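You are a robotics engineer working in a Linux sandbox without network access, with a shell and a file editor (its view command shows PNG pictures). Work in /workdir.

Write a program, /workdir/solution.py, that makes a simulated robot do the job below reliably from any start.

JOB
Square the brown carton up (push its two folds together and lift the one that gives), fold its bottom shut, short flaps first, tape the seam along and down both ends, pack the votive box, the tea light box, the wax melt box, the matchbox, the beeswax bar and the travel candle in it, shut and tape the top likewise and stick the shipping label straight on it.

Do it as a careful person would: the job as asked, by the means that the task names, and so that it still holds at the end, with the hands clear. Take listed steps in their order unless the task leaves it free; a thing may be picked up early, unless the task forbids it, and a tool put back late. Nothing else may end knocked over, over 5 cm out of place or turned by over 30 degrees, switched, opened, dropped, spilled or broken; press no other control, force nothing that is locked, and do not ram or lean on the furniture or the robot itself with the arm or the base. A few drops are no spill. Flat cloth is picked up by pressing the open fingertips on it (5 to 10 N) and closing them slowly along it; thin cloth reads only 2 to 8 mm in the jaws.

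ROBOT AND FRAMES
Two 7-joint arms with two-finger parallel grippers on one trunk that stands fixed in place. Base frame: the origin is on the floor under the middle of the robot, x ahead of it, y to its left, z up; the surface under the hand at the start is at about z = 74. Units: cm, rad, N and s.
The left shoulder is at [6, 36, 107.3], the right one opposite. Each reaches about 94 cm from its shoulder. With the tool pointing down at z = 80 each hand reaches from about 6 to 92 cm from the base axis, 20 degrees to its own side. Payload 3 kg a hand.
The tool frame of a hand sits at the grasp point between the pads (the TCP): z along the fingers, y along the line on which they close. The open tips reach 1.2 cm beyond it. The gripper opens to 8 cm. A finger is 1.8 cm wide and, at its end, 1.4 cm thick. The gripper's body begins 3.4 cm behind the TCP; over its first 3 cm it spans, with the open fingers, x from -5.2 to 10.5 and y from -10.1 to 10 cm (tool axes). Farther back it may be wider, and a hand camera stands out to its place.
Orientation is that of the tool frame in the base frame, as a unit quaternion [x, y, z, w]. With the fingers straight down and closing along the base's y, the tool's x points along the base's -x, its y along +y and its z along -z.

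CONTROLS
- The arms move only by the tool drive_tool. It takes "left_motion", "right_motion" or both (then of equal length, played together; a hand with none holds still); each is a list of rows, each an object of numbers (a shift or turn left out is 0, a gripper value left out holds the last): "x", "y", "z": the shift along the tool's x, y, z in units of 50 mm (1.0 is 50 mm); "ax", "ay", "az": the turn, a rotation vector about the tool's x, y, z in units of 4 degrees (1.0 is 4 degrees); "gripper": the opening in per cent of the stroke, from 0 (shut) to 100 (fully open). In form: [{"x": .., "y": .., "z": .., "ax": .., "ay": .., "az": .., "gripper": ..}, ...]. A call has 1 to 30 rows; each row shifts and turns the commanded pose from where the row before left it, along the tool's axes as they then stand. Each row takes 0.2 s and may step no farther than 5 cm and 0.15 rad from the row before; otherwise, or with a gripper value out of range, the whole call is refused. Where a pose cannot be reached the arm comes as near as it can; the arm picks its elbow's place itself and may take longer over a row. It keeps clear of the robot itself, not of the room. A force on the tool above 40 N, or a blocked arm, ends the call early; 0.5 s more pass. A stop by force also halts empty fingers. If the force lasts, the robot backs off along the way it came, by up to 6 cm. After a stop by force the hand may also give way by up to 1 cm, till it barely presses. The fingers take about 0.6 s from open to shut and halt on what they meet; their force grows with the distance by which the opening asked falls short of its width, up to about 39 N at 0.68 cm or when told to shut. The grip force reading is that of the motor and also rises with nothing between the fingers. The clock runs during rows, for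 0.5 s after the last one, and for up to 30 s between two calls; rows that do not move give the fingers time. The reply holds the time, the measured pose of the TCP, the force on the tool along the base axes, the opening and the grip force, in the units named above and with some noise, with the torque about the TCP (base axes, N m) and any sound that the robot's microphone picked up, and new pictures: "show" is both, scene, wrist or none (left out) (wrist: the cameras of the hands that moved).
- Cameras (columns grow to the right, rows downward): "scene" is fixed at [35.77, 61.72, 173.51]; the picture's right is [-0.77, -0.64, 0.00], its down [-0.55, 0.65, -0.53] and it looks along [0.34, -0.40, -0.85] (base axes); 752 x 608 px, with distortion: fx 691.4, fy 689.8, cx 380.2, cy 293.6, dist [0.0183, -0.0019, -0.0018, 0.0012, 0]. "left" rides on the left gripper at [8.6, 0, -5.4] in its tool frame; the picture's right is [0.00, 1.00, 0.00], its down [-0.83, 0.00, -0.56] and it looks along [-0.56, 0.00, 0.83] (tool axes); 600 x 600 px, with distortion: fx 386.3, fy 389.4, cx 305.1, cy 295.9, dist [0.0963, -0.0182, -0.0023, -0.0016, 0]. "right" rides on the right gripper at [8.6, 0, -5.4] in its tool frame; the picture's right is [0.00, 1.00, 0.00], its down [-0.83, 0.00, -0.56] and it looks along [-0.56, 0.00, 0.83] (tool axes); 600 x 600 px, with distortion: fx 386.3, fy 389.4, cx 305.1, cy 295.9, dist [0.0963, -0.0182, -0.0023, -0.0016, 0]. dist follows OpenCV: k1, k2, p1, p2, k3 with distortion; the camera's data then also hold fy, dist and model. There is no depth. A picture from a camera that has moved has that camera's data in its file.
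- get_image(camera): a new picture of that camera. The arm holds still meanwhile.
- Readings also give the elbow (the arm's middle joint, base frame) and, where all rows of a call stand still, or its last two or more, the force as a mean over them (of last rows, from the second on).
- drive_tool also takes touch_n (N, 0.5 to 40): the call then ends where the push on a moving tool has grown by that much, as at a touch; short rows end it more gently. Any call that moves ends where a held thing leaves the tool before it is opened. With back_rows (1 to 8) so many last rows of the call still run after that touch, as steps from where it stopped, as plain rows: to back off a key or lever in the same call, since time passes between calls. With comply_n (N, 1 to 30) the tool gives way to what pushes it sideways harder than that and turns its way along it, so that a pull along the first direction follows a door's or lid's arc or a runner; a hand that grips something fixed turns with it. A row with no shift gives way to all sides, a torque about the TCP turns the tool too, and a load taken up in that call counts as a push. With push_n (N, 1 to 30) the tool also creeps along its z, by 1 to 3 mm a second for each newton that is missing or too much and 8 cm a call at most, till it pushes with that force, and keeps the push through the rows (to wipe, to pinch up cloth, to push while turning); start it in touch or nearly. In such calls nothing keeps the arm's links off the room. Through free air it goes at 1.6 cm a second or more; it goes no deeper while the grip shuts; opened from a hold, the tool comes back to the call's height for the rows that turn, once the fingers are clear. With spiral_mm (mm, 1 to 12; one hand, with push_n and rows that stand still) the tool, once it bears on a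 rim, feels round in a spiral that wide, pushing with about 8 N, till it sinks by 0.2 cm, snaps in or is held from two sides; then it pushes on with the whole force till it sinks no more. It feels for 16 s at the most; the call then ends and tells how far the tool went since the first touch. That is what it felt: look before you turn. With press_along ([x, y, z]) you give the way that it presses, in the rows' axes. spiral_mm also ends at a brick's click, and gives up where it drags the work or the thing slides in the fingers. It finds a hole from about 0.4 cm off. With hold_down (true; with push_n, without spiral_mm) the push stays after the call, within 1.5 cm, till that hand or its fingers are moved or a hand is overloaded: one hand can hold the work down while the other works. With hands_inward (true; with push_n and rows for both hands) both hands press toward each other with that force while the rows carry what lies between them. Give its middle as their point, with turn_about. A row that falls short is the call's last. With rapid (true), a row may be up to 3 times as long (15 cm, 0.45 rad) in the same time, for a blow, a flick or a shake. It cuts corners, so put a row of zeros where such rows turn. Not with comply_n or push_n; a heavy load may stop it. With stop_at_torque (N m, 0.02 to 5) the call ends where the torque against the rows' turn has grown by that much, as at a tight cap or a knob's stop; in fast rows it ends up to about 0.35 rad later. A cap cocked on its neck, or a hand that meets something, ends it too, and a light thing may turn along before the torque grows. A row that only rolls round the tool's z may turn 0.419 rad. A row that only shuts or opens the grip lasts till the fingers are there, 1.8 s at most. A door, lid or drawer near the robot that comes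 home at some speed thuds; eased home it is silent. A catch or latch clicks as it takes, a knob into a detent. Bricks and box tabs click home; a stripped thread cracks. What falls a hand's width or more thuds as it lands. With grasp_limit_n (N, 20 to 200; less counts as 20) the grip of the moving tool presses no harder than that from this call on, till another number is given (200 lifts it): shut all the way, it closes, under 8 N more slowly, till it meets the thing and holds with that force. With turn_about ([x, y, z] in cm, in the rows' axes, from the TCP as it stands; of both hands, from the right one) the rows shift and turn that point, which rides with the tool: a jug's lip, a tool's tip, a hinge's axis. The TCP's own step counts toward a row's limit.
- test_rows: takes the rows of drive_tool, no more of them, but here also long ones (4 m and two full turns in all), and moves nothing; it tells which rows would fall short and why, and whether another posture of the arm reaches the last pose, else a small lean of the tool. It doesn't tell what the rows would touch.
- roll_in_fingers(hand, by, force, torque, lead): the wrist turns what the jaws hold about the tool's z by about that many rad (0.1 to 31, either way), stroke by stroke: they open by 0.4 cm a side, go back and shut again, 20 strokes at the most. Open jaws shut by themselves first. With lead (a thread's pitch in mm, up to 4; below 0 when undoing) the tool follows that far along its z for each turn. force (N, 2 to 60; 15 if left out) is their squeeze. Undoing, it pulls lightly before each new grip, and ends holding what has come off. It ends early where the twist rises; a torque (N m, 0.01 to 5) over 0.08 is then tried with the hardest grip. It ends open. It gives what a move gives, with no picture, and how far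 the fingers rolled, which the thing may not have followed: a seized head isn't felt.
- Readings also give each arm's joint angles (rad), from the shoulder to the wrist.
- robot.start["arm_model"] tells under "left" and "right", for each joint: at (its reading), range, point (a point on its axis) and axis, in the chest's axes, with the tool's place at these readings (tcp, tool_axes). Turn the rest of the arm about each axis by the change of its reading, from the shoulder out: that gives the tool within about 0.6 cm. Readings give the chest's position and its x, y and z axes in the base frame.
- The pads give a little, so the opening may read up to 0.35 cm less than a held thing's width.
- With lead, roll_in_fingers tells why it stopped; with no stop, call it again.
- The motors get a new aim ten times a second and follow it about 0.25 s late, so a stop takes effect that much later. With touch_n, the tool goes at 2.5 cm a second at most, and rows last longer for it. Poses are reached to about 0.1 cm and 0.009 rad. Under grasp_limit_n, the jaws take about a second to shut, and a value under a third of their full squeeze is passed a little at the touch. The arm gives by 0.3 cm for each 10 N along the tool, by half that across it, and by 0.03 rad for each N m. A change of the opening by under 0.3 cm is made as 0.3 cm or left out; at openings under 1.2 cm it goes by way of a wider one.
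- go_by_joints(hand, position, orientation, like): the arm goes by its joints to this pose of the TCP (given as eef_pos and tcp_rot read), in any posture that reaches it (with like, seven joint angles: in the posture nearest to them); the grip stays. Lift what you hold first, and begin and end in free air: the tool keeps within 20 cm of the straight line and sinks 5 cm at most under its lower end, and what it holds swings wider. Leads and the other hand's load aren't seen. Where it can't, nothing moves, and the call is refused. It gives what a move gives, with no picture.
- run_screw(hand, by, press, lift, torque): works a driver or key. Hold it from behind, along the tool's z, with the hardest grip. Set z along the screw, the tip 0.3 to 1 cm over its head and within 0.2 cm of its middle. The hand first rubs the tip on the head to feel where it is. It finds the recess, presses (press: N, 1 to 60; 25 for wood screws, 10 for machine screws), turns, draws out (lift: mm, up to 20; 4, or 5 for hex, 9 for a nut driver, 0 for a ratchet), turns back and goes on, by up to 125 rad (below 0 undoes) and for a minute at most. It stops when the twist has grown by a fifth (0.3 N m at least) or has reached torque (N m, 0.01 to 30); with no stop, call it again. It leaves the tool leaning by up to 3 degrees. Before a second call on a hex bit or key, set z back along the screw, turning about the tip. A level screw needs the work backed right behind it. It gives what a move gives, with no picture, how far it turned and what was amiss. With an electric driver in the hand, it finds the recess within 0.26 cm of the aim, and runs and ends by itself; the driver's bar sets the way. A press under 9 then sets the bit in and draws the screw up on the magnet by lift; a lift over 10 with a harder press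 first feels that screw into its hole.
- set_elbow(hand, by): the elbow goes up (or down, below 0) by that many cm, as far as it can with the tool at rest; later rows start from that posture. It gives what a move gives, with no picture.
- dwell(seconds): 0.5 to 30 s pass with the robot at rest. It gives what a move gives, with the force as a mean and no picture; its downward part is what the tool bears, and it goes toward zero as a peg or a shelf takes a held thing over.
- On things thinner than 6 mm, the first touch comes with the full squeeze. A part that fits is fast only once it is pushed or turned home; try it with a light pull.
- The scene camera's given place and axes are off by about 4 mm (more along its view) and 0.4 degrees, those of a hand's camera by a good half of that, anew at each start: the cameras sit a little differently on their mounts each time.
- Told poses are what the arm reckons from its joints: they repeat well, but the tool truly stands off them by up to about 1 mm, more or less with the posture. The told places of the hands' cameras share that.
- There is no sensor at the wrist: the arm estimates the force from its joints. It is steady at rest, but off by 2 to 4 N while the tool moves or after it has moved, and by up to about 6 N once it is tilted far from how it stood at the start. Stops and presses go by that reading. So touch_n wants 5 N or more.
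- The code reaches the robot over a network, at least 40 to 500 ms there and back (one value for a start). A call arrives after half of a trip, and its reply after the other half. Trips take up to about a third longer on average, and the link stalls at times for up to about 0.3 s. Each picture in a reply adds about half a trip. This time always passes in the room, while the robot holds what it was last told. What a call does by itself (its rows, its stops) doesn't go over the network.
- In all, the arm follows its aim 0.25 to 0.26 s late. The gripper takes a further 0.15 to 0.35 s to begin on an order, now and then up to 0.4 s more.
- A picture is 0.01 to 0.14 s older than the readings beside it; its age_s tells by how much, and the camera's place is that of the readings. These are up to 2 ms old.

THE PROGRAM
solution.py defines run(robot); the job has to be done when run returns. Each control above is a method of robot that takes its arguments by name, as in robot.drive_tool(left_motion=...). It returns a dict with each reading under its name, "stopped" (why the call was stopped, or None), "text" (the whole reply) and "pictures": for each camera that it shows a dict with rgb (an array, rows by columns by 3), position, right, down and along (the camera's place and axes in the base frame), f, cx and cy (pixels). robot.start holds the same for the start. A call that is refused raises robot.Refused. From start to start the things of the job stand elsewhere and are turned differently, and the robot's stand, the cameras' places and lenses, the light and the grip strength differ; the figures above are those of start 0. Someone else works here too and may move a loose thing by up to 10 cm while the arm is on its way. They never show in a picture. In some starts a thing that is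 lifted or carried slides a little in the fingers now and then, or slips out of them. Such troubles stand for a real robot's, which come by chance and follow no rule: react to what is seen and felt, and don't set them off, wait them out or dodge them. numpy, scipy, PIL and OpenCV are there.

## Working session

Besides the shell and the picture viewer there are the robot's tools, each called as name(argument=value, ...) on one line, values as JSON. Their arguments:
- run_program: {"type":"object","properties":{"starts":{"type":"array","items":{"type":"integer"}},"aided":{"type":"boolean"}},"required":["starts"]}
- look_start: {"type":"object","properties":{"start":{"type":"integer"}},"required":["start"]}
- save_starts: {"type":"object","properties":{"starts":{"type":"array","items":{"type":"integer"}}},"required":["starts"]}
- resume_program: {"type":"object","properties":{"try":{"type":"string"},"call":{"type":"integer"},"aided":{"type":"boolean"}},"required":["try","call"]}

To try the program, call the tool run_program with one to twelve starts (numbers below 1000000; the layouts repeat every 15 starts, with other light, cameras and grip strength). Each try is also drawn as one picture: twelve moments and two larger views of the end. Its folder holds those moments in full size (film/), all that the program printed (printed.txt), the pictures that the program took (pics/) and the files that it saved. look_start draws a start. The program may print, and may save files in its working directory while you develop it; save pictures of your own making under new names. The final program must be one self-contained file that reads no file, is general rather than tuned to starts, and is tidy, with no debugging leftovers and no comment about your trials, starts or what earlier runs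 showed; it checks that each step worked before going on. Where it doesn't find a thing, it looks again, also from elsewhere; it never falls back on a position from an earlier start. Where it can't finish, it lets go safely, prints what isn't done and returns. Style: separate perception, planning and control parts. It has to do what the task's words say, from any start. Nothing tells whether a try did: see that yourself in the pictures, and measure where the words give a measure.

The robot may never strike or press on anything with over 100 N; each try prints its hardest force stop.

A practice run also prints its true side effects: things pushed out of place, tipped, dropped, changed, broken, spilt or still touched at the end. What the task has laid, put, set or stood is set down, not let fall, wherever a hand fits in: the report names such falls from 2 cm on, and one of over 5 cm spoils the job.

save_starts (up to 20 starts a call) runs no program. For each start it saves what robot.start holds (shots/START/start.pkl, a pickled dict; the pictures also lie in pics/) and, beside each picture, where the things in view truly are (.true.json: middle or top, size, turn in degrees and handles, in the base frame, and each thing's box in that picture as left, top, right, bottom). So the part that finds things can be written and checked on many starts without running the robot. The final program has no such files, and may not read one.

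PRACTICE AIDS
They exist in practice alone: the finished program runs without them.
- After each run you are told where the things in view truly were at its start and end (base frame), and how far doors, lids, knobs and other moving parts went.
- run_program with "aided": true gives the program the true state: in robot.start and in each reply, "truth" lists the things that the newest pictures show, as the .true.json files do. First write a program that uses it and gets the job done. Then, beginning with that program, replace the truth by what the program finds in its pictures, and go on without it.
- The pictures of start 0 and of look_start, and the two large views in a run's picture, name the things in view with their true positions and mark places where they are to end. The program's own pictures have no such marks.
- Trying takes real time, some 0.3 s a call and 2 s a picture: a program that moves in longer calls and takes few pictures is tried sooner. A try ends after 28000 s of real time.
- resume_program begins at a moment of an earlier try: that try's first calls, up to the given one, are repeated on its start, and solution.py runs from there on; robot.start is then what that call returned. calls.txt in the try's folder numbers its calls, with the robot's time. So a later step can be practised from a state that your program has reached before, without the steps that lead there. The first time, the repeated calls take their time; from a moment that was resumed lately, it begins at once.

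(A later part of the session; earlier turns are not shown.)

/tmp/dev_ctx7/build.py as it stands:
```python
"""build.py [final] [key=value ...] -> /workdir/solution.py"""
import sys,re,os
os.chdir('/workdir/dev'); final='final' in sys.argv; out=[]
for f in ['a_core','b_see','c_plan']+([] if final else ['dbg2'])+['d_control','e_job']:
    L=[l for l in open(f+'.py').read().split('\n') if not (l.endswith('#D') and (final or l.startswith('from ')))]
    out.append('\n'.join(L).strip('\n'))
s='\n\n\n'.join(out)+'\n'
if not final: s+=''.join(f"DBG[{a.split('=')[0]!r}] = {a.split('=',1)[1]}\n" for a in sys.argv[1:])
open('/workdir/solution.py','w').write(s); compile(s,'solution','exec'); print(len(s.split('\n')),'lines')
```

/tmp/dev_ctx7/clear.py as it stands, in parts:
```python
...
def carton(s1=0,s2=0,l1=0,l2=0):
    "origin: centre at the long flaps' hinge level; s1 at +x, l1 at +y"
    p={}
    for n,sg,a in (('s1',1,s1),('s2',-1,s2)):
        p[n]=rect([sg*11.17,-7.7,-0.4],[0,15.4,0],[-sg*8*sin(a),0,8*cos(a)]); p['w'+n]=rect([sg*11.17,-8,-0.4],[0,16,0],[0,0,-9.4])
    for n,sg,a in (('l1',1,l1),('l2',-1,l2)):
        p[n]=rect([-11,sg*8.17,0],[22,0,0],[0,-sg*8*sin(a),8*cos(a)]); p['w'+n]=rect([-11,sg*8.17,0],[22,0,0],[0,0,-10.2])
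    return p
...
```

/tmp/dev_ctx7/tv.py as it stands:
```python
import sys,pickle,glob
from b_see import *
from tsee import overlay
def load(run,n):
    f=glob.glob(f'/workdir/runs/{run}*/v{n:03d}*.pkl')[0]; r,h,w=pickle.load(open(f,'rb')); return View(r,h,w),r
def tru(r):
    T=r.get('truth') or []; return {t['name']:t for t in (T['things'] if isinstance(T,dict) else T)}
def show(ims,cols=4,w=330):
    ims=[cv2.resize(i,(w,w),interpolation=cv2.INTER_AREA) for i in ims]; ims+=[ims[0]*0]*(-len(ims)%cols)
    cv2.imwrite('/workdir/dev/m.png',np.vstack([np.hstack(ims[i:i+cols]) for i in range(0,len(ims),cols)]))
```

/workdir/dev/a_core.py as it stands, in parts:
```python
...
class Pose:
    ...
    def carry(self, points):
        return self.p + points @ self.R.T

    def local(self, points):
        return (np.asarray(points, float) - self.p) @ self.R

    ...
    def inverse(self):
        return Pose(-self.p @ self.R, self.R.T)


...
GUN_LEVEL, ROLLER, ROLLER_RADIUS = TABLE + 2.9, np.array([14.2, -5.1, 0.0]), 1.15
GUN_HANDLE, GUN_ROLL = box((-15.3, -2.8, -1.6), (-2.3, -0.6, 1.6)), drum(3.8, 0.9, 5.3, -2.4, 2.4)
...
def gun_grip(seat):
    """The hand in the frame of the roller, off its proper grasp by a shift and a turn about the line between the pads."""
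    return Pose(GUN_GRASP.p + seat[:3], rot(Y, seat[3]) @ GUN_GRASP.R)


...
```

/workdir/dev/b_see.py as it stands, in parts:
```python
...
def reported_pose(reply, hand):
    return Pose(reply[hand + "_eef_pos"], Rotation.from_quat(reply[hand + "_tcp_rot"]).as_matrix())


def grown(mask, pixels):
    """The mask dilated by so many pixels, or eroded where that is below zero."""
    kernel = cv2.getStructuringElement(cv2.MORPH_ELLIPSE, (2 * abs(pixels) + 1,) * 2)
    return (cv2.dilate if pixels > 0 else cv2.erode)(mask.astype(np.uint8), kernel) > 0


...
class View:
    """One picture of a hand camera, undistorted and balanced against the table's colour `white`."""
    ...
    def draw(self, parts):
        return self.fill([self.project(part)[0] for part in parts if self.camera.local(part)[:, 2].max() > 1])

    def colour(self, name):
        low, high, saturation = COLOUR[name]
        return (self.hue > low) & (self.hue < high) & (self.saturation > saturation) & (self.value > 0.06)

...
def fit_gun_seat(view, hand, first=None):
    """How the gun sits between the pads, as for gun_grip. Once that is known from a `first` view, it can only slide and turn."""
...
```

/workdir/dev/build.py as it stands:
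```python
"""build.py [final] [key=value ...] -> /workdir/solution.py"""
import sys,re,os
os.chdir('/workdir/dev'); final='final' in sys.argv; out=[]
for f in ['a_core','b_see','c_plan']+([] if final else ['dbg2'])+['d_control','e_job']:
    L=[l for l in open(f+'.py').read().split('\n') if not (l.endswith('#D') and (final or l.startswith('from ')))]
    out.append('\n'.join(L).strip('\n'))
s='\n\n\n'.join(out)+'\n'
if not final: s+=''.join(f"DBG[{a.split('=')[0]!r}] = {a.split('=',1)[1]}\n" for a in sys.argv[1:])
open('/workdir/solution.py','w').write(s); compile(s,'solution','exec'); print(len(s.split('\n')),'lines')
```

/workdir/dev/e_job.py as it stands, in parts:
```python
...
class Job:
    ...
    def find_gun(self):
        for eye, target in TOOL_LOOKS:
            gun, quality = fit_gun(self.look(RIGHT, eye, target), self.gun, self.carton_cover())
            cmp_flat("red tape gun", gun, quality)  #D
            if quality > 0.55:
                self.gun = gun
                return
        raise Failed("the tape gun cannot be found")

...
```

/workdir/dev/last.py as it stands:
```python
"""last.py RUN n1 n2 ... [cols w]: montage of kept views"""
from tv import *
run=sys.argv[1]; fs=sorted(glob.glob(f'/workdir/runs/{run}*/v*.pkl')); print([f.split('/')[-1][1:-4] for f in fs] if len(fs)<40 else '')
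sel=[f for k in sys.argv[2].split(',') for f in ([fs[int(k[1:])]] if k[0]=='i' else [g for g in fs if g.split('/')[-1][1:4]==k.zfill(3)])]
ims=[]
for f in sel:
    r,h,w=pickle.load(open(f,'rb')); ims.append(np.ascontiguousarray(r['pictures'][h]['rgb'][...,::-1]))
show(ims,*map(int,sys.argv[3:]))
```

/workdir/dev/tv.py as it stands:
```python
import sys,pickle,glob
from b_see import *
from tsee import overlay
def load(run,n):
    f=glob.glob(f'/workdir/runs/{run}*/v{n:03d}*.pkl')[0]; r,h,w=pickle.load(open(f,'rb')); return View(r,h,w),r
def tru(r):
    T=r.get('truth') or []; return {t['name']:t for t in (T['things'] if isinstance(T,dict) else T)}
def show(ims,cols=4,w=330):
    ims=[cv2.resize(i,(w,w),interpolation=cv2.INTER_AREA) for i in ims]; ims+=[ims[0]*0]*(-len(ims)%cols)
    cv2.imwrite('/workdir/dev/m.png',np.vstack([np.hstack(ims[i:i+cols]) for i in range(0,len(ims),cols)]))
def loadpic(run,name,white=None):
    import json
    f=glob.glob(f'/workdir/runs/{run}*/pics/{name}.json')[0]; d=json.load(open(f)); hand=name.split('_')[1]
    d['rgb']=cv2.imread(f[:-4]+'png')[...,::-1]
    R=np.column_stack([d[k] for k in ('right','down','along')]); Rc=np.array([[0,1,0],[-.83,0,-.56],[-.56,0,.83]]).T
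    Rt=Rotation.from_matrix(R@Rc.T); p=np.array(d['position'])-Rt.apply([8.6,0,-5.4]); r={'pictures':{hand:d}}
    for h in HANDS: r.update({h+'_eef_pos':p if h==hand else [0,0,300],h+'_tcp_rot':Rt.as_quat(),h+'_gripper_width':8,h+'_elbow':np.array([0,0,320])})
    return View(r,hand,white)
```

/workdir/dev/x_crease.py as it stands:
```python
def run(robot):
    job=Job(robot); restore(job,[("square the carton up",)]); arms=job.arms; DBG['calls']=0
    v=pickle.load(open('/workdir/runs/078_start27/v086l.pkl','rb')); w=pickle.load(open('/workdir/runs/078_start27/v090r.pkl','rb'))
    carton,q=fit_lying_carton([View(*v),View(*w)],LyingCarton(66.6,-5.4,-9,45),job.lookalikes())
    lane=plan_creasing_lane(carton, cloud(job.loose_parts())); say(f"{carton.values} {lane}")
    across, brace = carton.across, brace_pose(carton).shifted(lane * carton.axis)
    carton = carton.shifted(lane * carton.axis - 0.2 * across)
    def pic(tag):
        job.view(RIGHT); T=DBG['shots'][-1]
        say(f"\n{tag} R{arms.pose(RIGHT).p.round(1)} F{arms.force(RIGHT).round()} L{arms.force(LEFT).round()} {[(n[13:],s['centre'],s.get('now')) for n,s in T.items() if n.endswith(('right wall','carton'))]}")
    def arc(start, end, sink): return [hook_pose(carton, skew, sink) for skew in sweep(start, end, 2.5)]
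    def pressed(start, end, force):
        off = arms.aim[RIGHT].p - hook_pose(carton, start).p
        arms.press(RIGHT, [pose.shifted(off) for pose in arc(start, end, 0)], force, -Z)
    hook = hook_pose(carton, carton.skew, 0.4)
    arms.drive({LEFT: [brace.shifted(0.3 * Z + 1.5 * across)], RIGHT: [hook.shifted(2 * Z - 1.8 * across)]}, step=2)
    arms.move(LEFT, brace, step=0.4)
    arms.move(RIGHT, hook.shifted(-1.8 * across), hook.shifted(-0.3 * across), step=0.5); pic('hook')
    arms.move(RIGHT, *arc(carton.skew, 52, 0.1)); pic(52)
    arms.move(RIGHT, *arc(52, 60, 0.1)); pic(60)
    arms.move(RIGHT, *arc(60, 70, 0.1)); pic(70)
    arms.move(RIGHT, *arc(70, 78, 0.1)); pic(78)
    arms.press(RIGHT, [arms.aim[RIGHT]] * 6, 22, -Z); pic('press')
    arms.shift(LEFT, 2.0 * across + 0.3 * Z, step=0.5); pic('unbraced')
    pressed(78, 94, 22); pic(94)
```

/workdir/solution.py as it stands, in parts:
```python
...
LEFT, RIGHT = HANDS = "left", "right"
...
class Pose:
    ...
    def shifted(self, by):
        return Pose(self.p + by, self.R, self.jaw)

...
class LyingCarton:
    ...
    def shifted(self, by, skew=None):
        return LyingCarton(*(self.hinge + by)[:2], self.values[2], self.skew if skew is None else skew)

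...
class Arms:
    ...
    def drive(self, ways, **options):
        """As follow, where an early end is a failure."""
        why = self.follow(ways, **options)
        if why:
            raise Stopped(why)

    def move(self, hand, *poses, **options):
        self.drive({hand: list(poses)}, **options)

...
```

resume_program(try="078_start27", call=94, aided=true)

```text
start 27: the program ran to its end; ended at 233 s after 18 calls; force stops 0; side effects: pc carton right is still touched; pc carton left is still touched; picture: runs/082_start27/film.png
truly, at the start (base frame, cm): brown carton middle [72.7, 9.3, 74.2], turned -98.0 degrees; votive box middle [71.5, 46.7, 76.1], turned -11.0 degrees; brown carton inside top [68.3, 9.9, 82.3], turned -98.0 degrees; tea light box middle [86.1, 34.2, 75.7], turned 169.0 degrees; wax melt box middle [83.6, 43.8, 75.4], turned 125.0 degrees; matchbox middle [91.7, 13.8, 74.9], turned -124.0 degrees; beeswax bar middle [89.8, 25.1, 75.1], turned 21.0 degrees; travel candle middle [58.8, 43.9, 75.8], turned 21.0 degrees; shipping label middle [77.5, -44.0, 81.5], turned -90.0 degrees; vane wheel middle [35.0, 76.0, 80.6], turned 0.0 degrees; bell arm middle [24.0, 61.0, 77.5], turned 0.0 degrees; brown carton back bottom flap middle [61.3, -5.2, 75.1], turned to 0.0 degrees (shut 90.0, open 0.0); brown carton right bottom flap middle [61.3, -8.3, 74.5], turned to -0.0 degrees (shut 90.0, open 0.0); brown carton back wall middle [70.4, -6.6, 75.1], turned to 178.0 degrees (shut 90.0, open 0.0); brown carton front bottom flap middle [63.6, 10.6, 74.2], turned to 0.0 degrees (shut 90.0, open 0.0); brown carton left bottom flap middle [64.4, 13.5, 74.8], turned to 0.0 degrees (shut 90.0, open 0.0)
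truly, at the end (base frame, cm): brown carton middle [68.4, 5.8, 74.2], turned -98.0 degrees; votive box middle [71.1, 47.3, 76.1], turned -19.0 degrees; tea light box middle [86.1, 34.2, 75.7], turned 169.0 degrees; wax melt box middle [83.6, 43.8, 75.4], turned 125.0 degrees; matchbox middle [79.3, 51.4, 74.9], turned -161.0 degrees; beeswax bar middle [64.0, 51.4, 75.1], turned -119.0 degrees; travel candle middle [58.8, 43.9, 75.8], turned 21.0 degrees; brown carton back wall middle [68.4, 5.9, 90.5], turned to 89.7 degrees (shut 90.0, open 0.0); brown carton right wall middle [66.8, -5.2, 82.4], turned to 90.3 degrees (shut 90.0, open 0.0); brown carton left top flap middle [78.6, 15.7, 82.4], turned to 0.0 degrees (shut 90.0, open 0.0); brown carton left bottom flap middle [61.3, 18.1, 82.4], turned to 0.0 degrees (shut 90.0, open 0.0); brown carton right top flap middle [75.5, -6.5, 82.4], turned to 0.0 degrees (shut 90.0, open 0.0); brown carton back top flap middle [77.4, 4.6, 90.5], turned to 0.1 degrees (shut 90.0, open 0.0); brown carton right bottom flap middle [58.2, -4.0, 82.4], turned to 0.0 degrees (shut 90.0, open 0.0); brown carton back bottom flap middle [59.4, 7.2, 90.5], turned to 0.1 degrees (shut 90.0, open 0.0); brown carton front bottom flap middle [59.3, 7.1, 74.2], turned to 0.1 degrees (shut 90.0, open 0.0)
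truly, parts that move: brown carton back bottom flap turns from 90 (shut) to 0 (open) degrees: 0 at the start, 0 to 0.1 on the way, 0.1 at the end; brown carton right bottom flap turns from 90 (shut) to 0 (open) degrees: -0 at the start, -0 to -0 on the way, 0 at the end; brown carton back wall turns from 90 (shut) to 0 (open) degrees: 178 at the start, 71.3 to 178 on the way, 89.7 at the end; brown carton front bottom flap turns from 90 (shut) to 0 (open) degrees: 0 at the start, 0 to 0.1 on the way, 0.1 at the end; brown carton left bottom flap turns from 90 (shut) to 0 (open) degrees: 0 at the start, 0 to 0 on the way, 0 at the end; brown carton left wall turns from 90 (shut) to 0 (open) degrees: 2 at the start, 2 to 108.7 on the way, 90.3 at the end; brown carton left top flap turns from 90 (shut) to 0 (open) degrees: 0 at the start, 0 to 0 on the way, 0 at the end; brown carton front top flap turns from 90 (shut) to 0 (open) degrees: 0 at the start, 0 to 0 on the way, 0 at the end
```

```bash
cd /workdir/dev; cat ../runs/082*/log.txt; ./rp last.py 082 i0,i1,i2,i3,i4,i5,i6,i7 4 400
```

```text
[np.float64(66.63443963448145), np.float64(-5.433429922729069), np.float64(-8.65103027764856), np.float64(45.02890694583705)] 0; 
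hook R[ 65.3 -15.7  86.3] F[-2. -7.  8.] L[-1.  4.  3.] [('', [68.3, 5.8, 74.2], None), ('right wall', [65.8, -11.3, 79.3], 39.6)]; 
52 R[ 65.5 -14.2  88. ] F[-3. -8.  8.] L[-1.  6.  4.] [('', [68.3, 5.8, 74.2], None), ('right wall', [65.9, -10.5, 80.2], 47.7)]; 
60 R[ 65.7 -12.4  89.4] F[-2. -8. 11.] L[-1.  8.  4.] [('', [68.3, 5.8, 74.2], None), ('right wall', [66.1, -9.7, 80.9], 56.0)]; 
70 R[66.1 -9.9 90.8] F[-7. -8. 16.] L[-0. 10.  3.] [('', [68.3, 5.8, 74.2], None), ('right wall', [66.3, -8.4, 81.6], 66.3)]; 
78 R[66.4 -7.9 91.6] F[-6. -6. 17.] L[ 2. 11.  2.] [('', [68.4, 5.8, 74.2], None), ('right wall', [66.4, -7.4, 82.0], 74.2)]; 
press R[66.4 -8.  91.6] F[-6. -7. 21.] L[ 2. 11.  2.] [('', [68.4, 5.7, 74.2], None), ('right wall', [66.5, -7.5, 82.0], 74.1)]; 
unbraced R[66.4 -7.9 91.6] F[-5. -6. 21.] L[-1. -1. -3.] [('', [68.4, 5.8, 74.2], None), ('right wall', [66.5, -7.5, 82.0], 74.2)]; 
94 R[67.1 -3.6 92.2] F[-4. -2. 24.] L[-0.  1. -4.] [('', [68.4, 5.8, 74.2], None), ('right wall', [66.8, -5.2, 82.4], 90.3)]; ['004r', '006r', '008r', '010r', '012r', '014r', '016r', '018r']
```

View /workdir/dev/m.png

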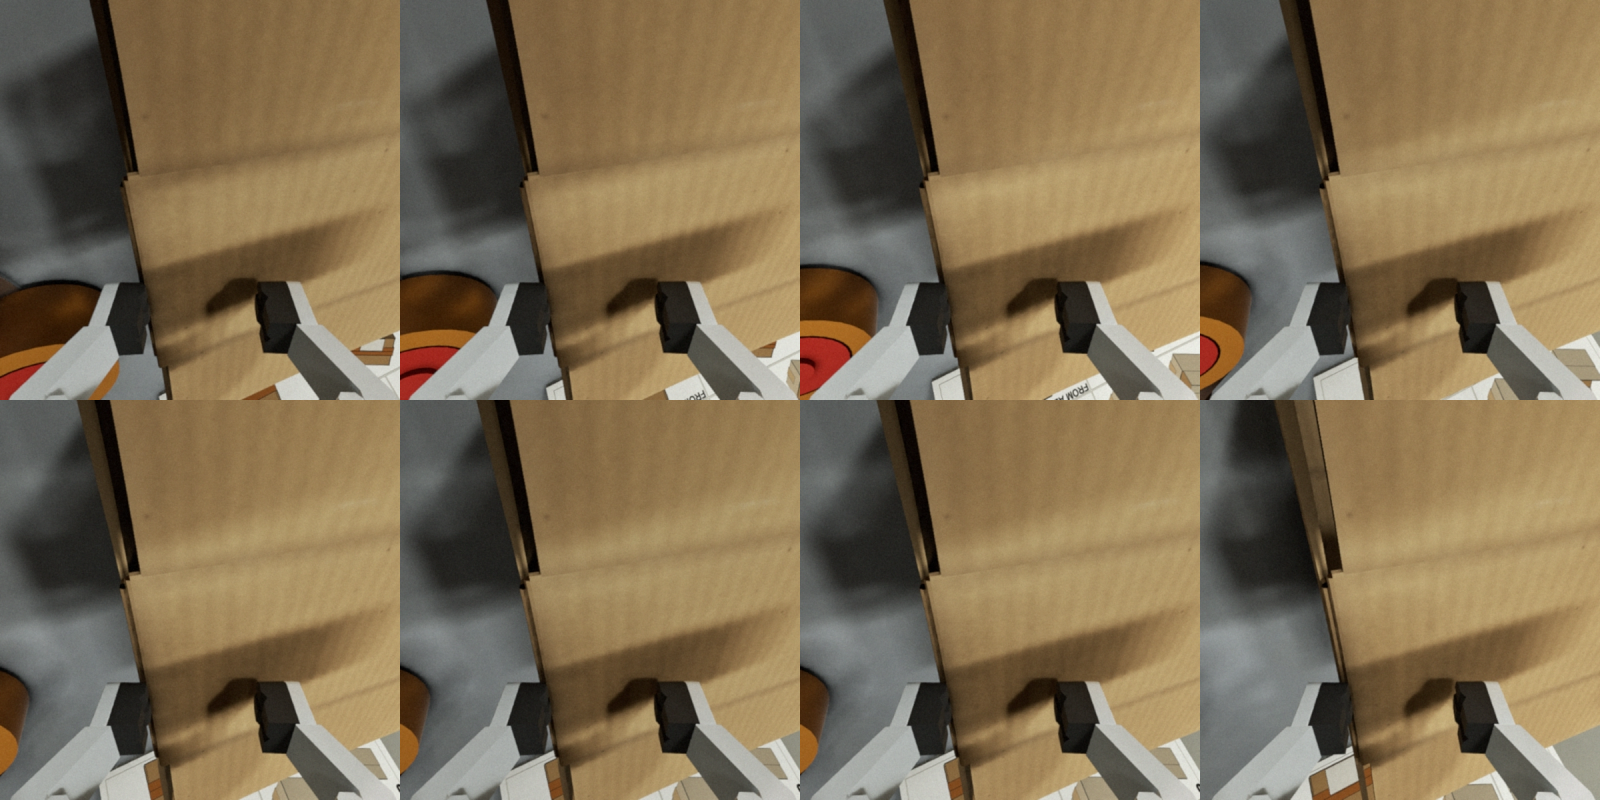

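```bash
cd /workdir/dev; python - <<'E'
s=open('x_crease.py').read()
i=s.index("    arms.drive({LEFT: [brace.shifted(0.3")
s=s[:i]+'''    pic('start')
    arms.drive({LEFT: [brace.shifted(0.3 * Z + 1.5 * across)], RIGHT: [hook.shifted(2 * Z - 1.8 * across)]}, step=2)
    arms.move(LEFT, brace, step=0.4); pic('braced')
    arms.move(RIGHT, hook.shifted(-1.8 * across), step=0.5); pic('down')
    arms.move(RIGHT, hook.shifted(-1.0 * across), step=0.5); pic('-1')
    arms.move(RIGHT, hook.shifted(-0.3 * across), step=0.5); pic('-.3')
    arms.move(RIGHT, *arc(carton.skew, 52, 0.1)); pic(52)
'''
open('x_crease2.py','w').write(s)
E
python build.py resume="('078_start27',53)"; cat x_crease2.py >> ../solution.py
```

```text
2175 lines
```

resume_program(try="078_start27", call=94, aided=true)

```text
start 27: the program ran to its end; ended at 223 s after 12 calls; force stops 0; side effects: pc carton right is still touched; pc carton back is still touched; pc carton left is still touched; picture: runs/083_start27/film.png
truly, at the start (base frame, cm): brown carton middle [72.7, 9.3, 74.2], turned -98.0 degrees; votive box middle [71.5, 46.7, 76.1], turned -11.0 degrees; brown carton inside top [68.3, 9.9, 82.3], turned -98.0 degrees; tea light box middle [86.1, 34.2, 75.7], turned 169.0 degrees; wax melt box middle [83.6, 43.8, 75.4], turned 125.0 degrees; matchbox middle [91.7, 13.8, 74.9], turned -124.0 degrees; beeswax bar middle [89.8, 25.1, 75.1], turned 21.0 degrees; travel candle middle [58.8, 43.9, 75.8], turned 21.0 degrees; shipping label middle [77.5, -44.0, 81.5], turned -90.0 degrees; vane wheel middle [35.0, 76.0, 80.6], turned 0.0 degrees; bell arm middle [24.0, 61.0, 77.5], turned 0.0 degrees; brown carton back bottom flap middle [61.3, -5.2, 75.1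], turned to 0.0 degrees (shut 90.0, open 0.0); brown carton right bottom flap middle [61.3, -8.3, 74.5], turned to -0.0 degrees (shut 90.0, open 0.0); brown carton back wall middle [70.4, -6.6, 75.1], turned to 178.0 degrees (shut 90.0, open 0.0); brown carton front bottom flap middle [63.6, 10.6, 74.2], turned to 0.0 degrees (shut 90.0, open 0.0); brown carton left bottom flap middle [64.4, 13.5, 74.8], turned to 0.0 degrees (shut 90.0, open 0.0)
truly, at the end (base frame, cm): brown carton middle [68.3, 5.7, 74.2], turned -98.0 degrees; votive box middle [71.1, 47.3, 76.1], turned -19.0 degrees; brown carton inside top [63.9, 6.4, 82.3], turned -98.0 degrees; tea light box middle [86.1, 34.2, 75.7], turned 169.0 degrees; wax melt box middle [83.6, 43.8, 75.4], turned 125.0 degrees; matchbox middle [79.3, 51.4, 74.9], turned -161.0 degrees; beeswax bar middle [64.0, 51.4, 75.1], turned -119.0 degrees; travel candle middle [58.8, 43.9, 75.8], turned 21.0 degrees; shipping label middle [77.5, -44.0, 81.5], turned -90.0 degrees; brown carton left wall middle [69.2, 11.5, 80.5], turned to 48.2 degrees (shut 90.0, open 0.0); brown carton right wall middle [66.0, -10.6, 80.2], turned to 48.2 degrees (shut 90.0, open 0.0); brown carton back wall middle [66.8, -4.8, 86.5], turned to 131.8 degrees (shut 90.0, open 0.0); brown carton left top flap middle [77.8, 10.2, 80.5], turned to 0.0 degrees (shut 90.0, open 0.0); brown carton left bottom flap middle [60.5, 12.8, 80.5], turned to 0.0 degrees (shut 90.0, open 0.0); brown carton right top flap middle [74.6, -11.8, 80.2], turned to 0.0 degrees (shut 90.0, open 0.0); brown carton right bottom flap middle [57.3, -9.3, 80.2], turned to 0.0 degrees (shut 90.0, open 0.0)
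truly, parts that move: brown carton back bottom flap turns from 90 (shut) to 0 (open) degrees: 0 at the start, 0 to 0.1 on the way, 0.1 at the end; brown carton right bottom flap turns from 90 (shut) to 0 (open) degrees: -0 at the start, -0 to -0 on the way, 0 at the end; brown carton back wall turns from 90 (shut) to 0 (open) degrees: 178 at the start, 131.8 to 178 on the way, 131.8 at the end; brown carton front bottom flap turns from 90 (shut) to 0 (open) degrees: 0 at the start, 0 to 0 on the way, 0 at the end; brown carton left bottom flap turns from 90 (shut) to 0 (open) degrees: 0 at the start, 0 to 0 on the way, 0 at the end; brown carton left wall turns from 90 (shut) to 0 (open) degrees: 43.3 at the start, 38.3 to 48.2 on the way, 48.2 at the end; brown carton left top flap turns from 90 (shut) to 0 (open) degrees: 0 at the start, 0 to 0 on the way, 0 at the end; brown carton right wall turns from 90 (shut) to 0 (open) degrees: 43.3 at the start, 38.3 to 48.2 on the way, 48.2 at the end
```

```bash
cd /workdir/dev; cat ../runs/083*/log.txt
```

```text
[np.float64(66.63443963448145), np.float64(-5.433429922729069), np.float64(-8.65103027764856), np.float64(45.02890694583705)] 0; 
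start R[ 64.8 -18.   94. ] F[-1.  0.  1.] L[ 0. -1. -1.] [('', [68.2, 5.9, 74.2], None), ('right wall', [65.7, -10.9, 79.7], 43.3)]; 
braced R[ 64.9 -16.8  88.1] F[-2.  1. -1.] L[-1.  0. -2.] [('', [68.2, 5.4, 74.2], None), ('right wall', [65.6, -11.8, 79.2], 38.5)]; 
down R[ 64.8 -16.8  86.1] F[-1.  1.  2.] L[-1.  0. -2.] [('', [68.2, 5.4, 74.2], None), ('right wall', [65.6, -11.8, 79.2], 38.3)]; 
-1 R[ 65.1 -16.2  86.2] F[-3. -3.  2.] L[-1.  1. -1.] [('', [68.2, 5.5, 74.2], None), ('right wall', [65.7, -11.7, 79.2], 38.8)]; 
-.3 R[ 65.2 -15.7  86.4] F[-4. -8.  7.] L[ 1.  4. -2.] [('', [68.3, 5.7, 74.2], None), ('right wall', [65.9, -11.3, 79.4], 39.9)]; 
52 R[ 65.5 -14.2  88. ] F[-3. -9.  9.] L[ 0.  6. -1.] [('', [68.3, 5.7, 74.2], None), ('right wall', [66.0, -10.6, 80.2], 48.2)]; 
```

```bash
cd /workdir/dev; cat > t.py <<'E'
from tv import *
np.set_printoptions(suppress=True,linewidth=200)
ims=[]
for f in sorted(glob.glob(f'/workdir/runs/078_start29/v*r.pkl')):
    if 155<int(f[-8:-5])<200:
        r,h,w=pickle.load(open(f,'rb')); t=tru(r).get('red tape gun'); p=reported_pose(r,'right')
        print(f[-8:-4],p.p.round(1),r['right_gripper_width'],t and (t['centre'],t['yaw'],t['tilt'],p.local(t['centre']).round(1)))
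        ims.append(np.ascontiguousarray(r['pictures'][h]['rgb'][...,::-1]))
show(ims[:12],4,330)
E
./rp t.py
```

```text
161r [ 59.9 -13.1 114. ] 7.97 None
163r [ 64.4 -26.1 114.2] 7.97 None
165r [ 69.6 -31.1  91.3] 7.97 ([73.7, -29.1, 76.9], 4.0, 0, array([-4.2,  1.7, 14.4]))
168r [ 69.8 -30.9  78.2] 2.18 ([73.7, -29.0, 76.9], 4.0, 0, array([-4.1,  1.7,  1.3]))
172r [ 80.7   1.6 105.9] 2.18 ([83.0, 3.6, 102.3], 70.0, 105, array([-3.8,  1.7,  2.3]))
173r [ 80.7   1.6 105.9] 2.18 ([83.0, 3.6, 102.3], 69.0, 105, array([-3.8,  1.7,  2.3]))
176r [ 71.7 -31.   82.7] 2.2 ([75.8, -29.0, 81.1], 4.0, 4, array([-3.3,  1.7,  3.1]))
185r [ 64.3 -26.  114.1] 7.5 None
187r [ 67.9 -42.3 104.4] 7.5 None
198r [ 64.4 -26.1 114.2] 8.0 None
```

View /workdir/dev/m.png

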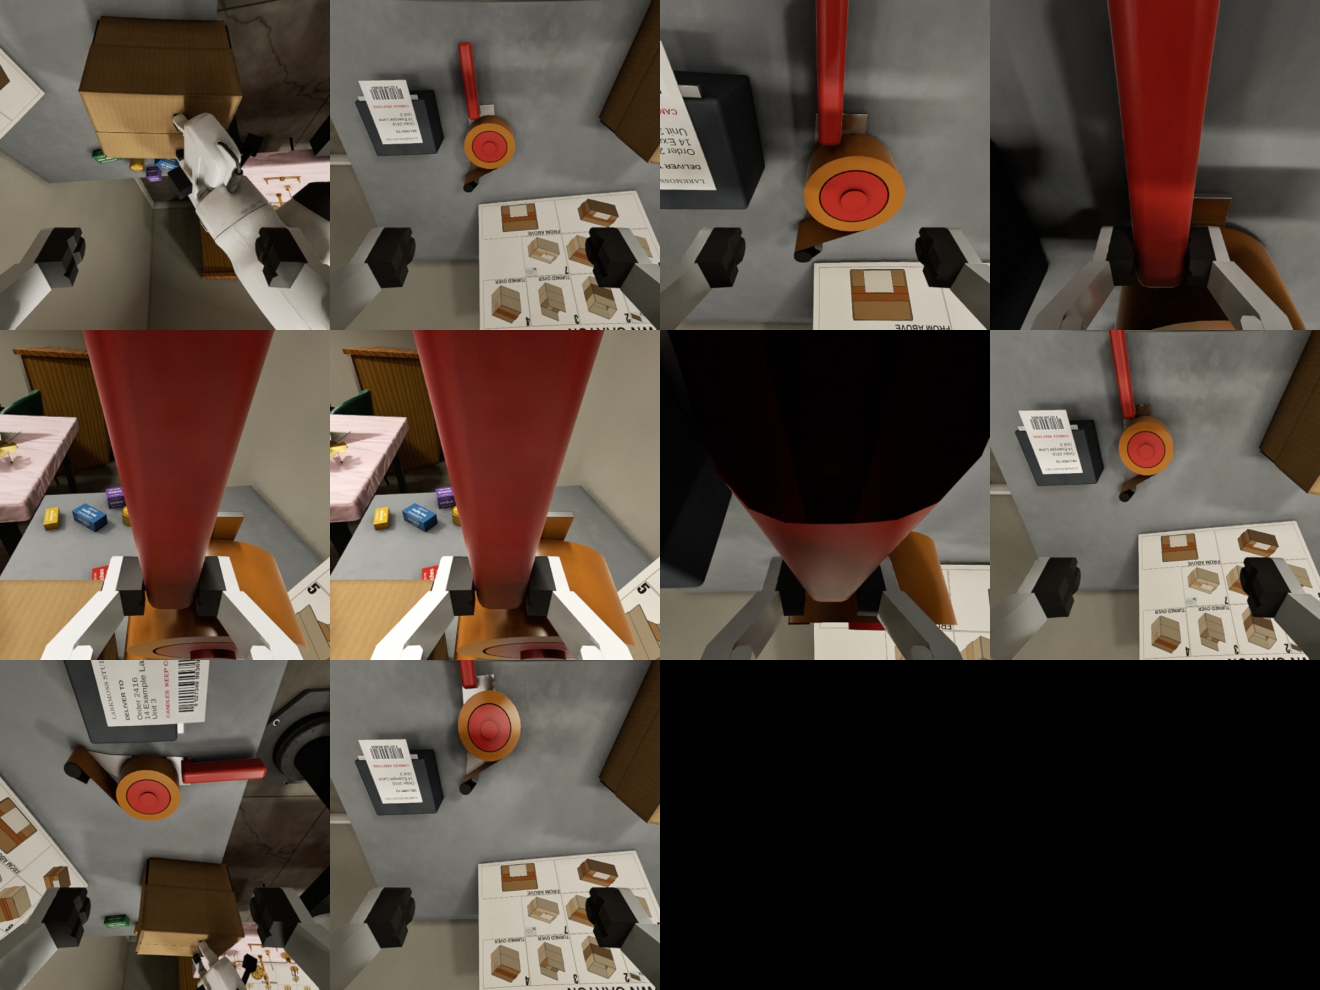

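```bash
cd /workdir/dev; cat > t.py <<'E'
from tv import *
np.set_printoptions(suppress=True,linewidth=200)
def model(hand,values): return [(hand * gun_grip(values).inverse()).carry(GUN_HANDLE * [1, 1, 0.4] - ROLLER)]
for run in sorted(glob.glob('/workdir/runs/078_start*')+glob.glob('/workdir/runs/068_start*')+glob.glob('/workdir/runs/071_start*')):
    first=None; o=''
    for f in sorted(glob.glob(f'{run}/v*r.pkl')):
        r,h,w=pickle.load(open(f,'rb')); t=tru(r).get('red tape gun'); p=reported_pose(r,'right')
        if not 1.7<r['right_gripper_width']<2.7: first=None; continue
        v=View(r,h,w); s=fit_gun_seat(v,p,first)
        red=grown(grown(v.colour("handle"), -2), 2); d=v.draw(model(p,s)); iou=(d&red&~v.hidden).sum()/((d|red)&~v.hidden).sum()
        c=p.local(t['centre']) if t else None
        if first is None: first=s; c0=c; o+=f" [{r['right_finger_force']:.0f}N {iou:.2f}]"; continue
        o+=f" {f[-8:-5]}:{(s-first)[0]:.1f},{(s-first)[3]:.0f} {iou:.2f}"+(f" t{(c-c0)[0]:.1f},{(c-c0)[2]:.1f}" if c is not None and c0 is not None and np.abs(c-c0).max()>.15 else '')
    print(run[-11:],o)
E
./rp t.py
```

```text
068_start18  [32N 0.95] 187:0.1,0 0.94 214:0.1,1 0.95 218:-0.1,-16 0.91 t0.4,1.2 [32N 0.95] 508:0.1,0 0.94 t-0.1,0.0 536:-0.2,4 0.96 t-0.4,-0.1 540:-0.3,2 0.95 t-0.3,-0.0
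068_start20  [31N 0.96] 162:0.0,0 0.95 163:-0.2,0 0.95 167:-0.2,-0 0.96 [30N 0.96] 185:-0.1,0 0.95 186:-0.1,0 0.95 189:-0.1,-0 0.96 [31N 0.96] 209:-0.1,-0 0.95 210:-0.1,0 0.95 214:-0.1,-0 0.96 [31N 0.96] 262:0.0,0 0.94 290:0.0,2 0.95 294:-0.3,-0 0.96
068_start21  [32N 0.95] 163:-0.0,1 0.95 190:0.1,1 0.94 193:-0.4,3 0.95 t-0.5,-0.1 [32N 0.95] 467:0.0,1 0.94 468:0.1,1 0.94 471:-5.1,-12 0.74 [32N 0.95] 491:-0.1,0 0.94 518:-0.0,1 0.96 521:-0.2,-1 0.95
071_start23  [33N 0.95] 195:-2.3,0 0.97 196:-2.3,0 0.97 200:-0.1,0 0.95 [33N 0.94]
071_start24  [37N 0.96] 153:-0.6,-0 0.95 180:-0.5,1 0.96 184:-0.4,0 0.96 [37N 0.96] 469:-0.2,-0 0.95 497:-0.7,0 0.96 501:-2.2,-1 0.96
071_start25  [28N 0.96] 195:-0.4,-1 0.95 224:-0.3,0 0.95 227:-0.5,-1 0.96 [28N 0.96] 478:0.1,0 0.95 485:-0.1,-0 0.95 t-0.2,0.1 489:-0.0,-0 0.96 [28N 0.96] 517:-0.0,-0 0.95 546:-0.2,2 0.96 t-0.2,-0.1 549:-0.2,-0 0.96
071_start26  [36N 0.96] 146:0.5,1 0.94 174:-0.5,1 0.96 178:-0.6,0 0.96 [35N 0.95] 428:0.6,0 0.95 t0.0,-0.0 457:-0.8,1 0.95 t-0.1,-0.0 461:-0.8,-0 0.96
078_start20  [30N 0.96] 168:0.1,1 0.95 196:0.0,2 0.95 200:-0.2,-1 0.96 [31N 0.96] 445:-0.2,-0 0.95 474:-0.2,1 0.96 477:-0.4,-1 0.96
078_start22  [29N 0.96] 200:-0.1,-0 0.94 229:-0.2,1 0.94 233:0.1,-1 0.96 [29N 0.96] 470:0.5,-0 0.95 499:-0.5,1 0.94 t-0.3,-0.1 503:-0.0,-1 0.96
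078_start27  [37N 0.96] 214:-0.1,1 0.96 243:-0.4,0 0.96 247:-0.4,-0 0.96 [37N 0.96] 499:0.0,1 0.96 529:-0.0,1 0.96 t-0.2,0.0 532:-0.1,1 0.96
078_start28  [33N 0.95] 175:-0.2,-1 0.94 202:-0.2,1 0.96 t-0.1,0.0 206:-0.1,-1 0.95
078_start29  [21N 0.96] 172:2.0,-22 0.93 t0.3,1.0 173:2.0,-22 0.93 t0.3,1.0 176:-6.0,-12 0.20 t0.8,1.7
```

```bash
cd /workdir/dev; cat > t.py <<'E'
from tv import *
for run in sorted(glob.glob('/workdir/runs/0[67][0-9]_start*')):
    L=[];R=[]
    for f in sorted(glob.glob(f'{run}/v*.pkl'))[:70]:
        try: r,h,w=pickle.load(open(f,'rb'))
        except Exception: continue
        if r['right_gripper_width']<2.7: R.append((round(r['right_gripper_width'],1),round(r['right_finger_force'])))
        if r['left_gripper_width']<2.7: L.append(round(r['left_finger_force']))
    if R: print(run[-11:],sorted(set(L)),sorted(set(R)))
E
./rp t.py
```

```text
/060_start1 [0, 4, 9, 13] [(0.0, 22), (0.0, 23), (0.0, 24)]
/062_start0 [28] [(0.0, 30)]
/062_start2 [0] [(0.0, 26)]
/063_start0 [0, 23, 28, 29, 30] [(0.0, 29), (0.0, 30), (0.0, 31)]
/063_start2 [0, 20, 22, 24] [(0.0, 25), (0.0, 26), (0.0, 28)]
/064_start0 [23] [(0.0, 30)]
/065_start0 [23] [(0.0, 30), (0.0, 31), (0.0, 39)]
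066_start18 [0] [(0.0, 25)]
066_start19 [0, 4, 16, 23, 25] [(0.0, 27), (0.0, 31), (1.2, 0)]
066_start20 [0] [(0.0, 24)]
066_start21 [0] [(0.0, 22), (0.0, 23), (0.0, 25)]
066_start22 [0, 10, 19, 23] [(0.0, 18), (0.0, 22), (0.0, 23)]
068_start18 [0] [(0.0, 25), (0.0, 26), (2.2, 32)]
068_start20 [0] [(0.0, 24), (0.0, 25), (2.2, 30), (2.2, 31)]
068_start21 [0, 25] [(0.0, 22), (0.0, 24), (0.0, 25), (2.2, 32)]
071_start23 [0] [(0.0, 22), (0.0, 23), (0.0, 25), (0.0, 26), (2.2, 33)]
071_start24 [0, 7, 20, 21, 24] [(0.0, 26), (0.0, 28), (0.0, 29), (2.2, 37)]
071_start25 [0, 11, 16, 18, 19] [(0.0, 19), (0.0, 22), (1.5, 0), (2.2, 28)]
071_start26 [5, 24, 25, 27, 28] [(0.0, 25), (0.0, 26), (0.0, 27), (0.0, 28), (2.2, 35), (2.2, 36)]
/074_start1 [] [(0.0, 22), (2.2, 28), (2.4, 17), (2.5, 18)]
075_start24 [] [(2.2, 37)]
076_start24 [] [(2.2, 37)]
077_start24 [] [(2.2, 37)]
078_start20 [0] [(0.0, 24), (0.0, 25), (2.2, 30), (2.2, 31)]
078_start22 [0, 10, 16] [(0.0, 21), (0.0, 22), (0.0, 23), (2.2, 29)]
078_start27 [0, 5, 13, 21, 29] [(0.0, 26), (0.0, 27), (0.0, 28), (0.0, 29), (2.2, 36), (2.2, 37)]
078_start28 [0] [(0.0, 25), (0.0, 26), (2.2, 33), (2.2, 34)]
078_start29 [15, 16] [(0.0, 12), (0.0, 15), (2.2, 20), (2.2, 21)]
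079_start27 [] [(0.1, 37), (1.6, 0)]
```

```bash
cd /workdir/dev; cat > t.py <<'E'
from tv import *
def model(hand,values): return [(hand * gun_grip(values).inverse()).carry(GUN_HANDLE * [1, 1, 0.4] - ROLLER)]
ims=[]
for run,n0,n in (('071_start23',191,195),('071_start24',465,501),('068_start21',463,471),('078_start29',168,172)):
    fs=[f for f in sorted(glob.glob(f'/workdir/runs/{run}/v*r.pkl')) if n0-3<=int(f[-8:-5])<=n0+2]
    n0=[int(f[-8:-5]) for f in fs if 1.7<pickle.load(open(f,'rb'))[0]['right_gripper_width']<2.7][0]
    first=None
    for k in (n0,n):
        v,r=load(run,k); p=reported_pose(r,'right'); s=fit_gun_seat(v,p,first); first=s if first is None else first
        red=grown(grown(v.colour("handle"), -2), 2)
        im=(np.clip(v.rgb/ v.rgb[400:].max()*1.5,0,1)**0.5*255).astype(np.uint8)[...,::-1].copy()
        cv2.drawContours(im,cv2.findContours(red.astype(np.uint8),cv2.RETR_LIST,cv2.CHAIN_APPROX_NONE)[0],-1,(0,255,0),1)
        cv2.drawContours(im,cv2.findContours(v.draw(model(p,s)).astype(np.uint8),cv2.RETR_LIST,cv2.CHAIN_APPROX_NONE)[0],-1,(255,255,0),1)
        cv2.drawContours(im,cv2.findContours(v.hidden.astype(np.uint8),cv2.RETR_LIST,cv2.CHAIN_APPROX_NONE)[0],-1,(255,0,255),1)
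        ims.append(im[300:,150:450]); print(run,k,s.round(2))
show(ims,4,350)
E
./rp t.py
```

```text
071_start23 190 [-0.08 -0.03 -0.08 -2.33]
071_start23 195 [-2.37  0.03 -0.07 -2.21]
071_start24 464 [-0.15 -0.32 -0.45 -0.07]
071_start24 501 [-2.34 -0.34 -0.45 -0.7 ]
068_start21 463 [-0.18  0.08 -0.22  3.5 ]
068_start21 471 [-5.25  0.14 -0.21 -8.84]
078_start29 168 [-0.08 -0.05 -0.71 -0.16]
078_start29 172 [  1.89  -0.09  -0.65 -21.82]
```

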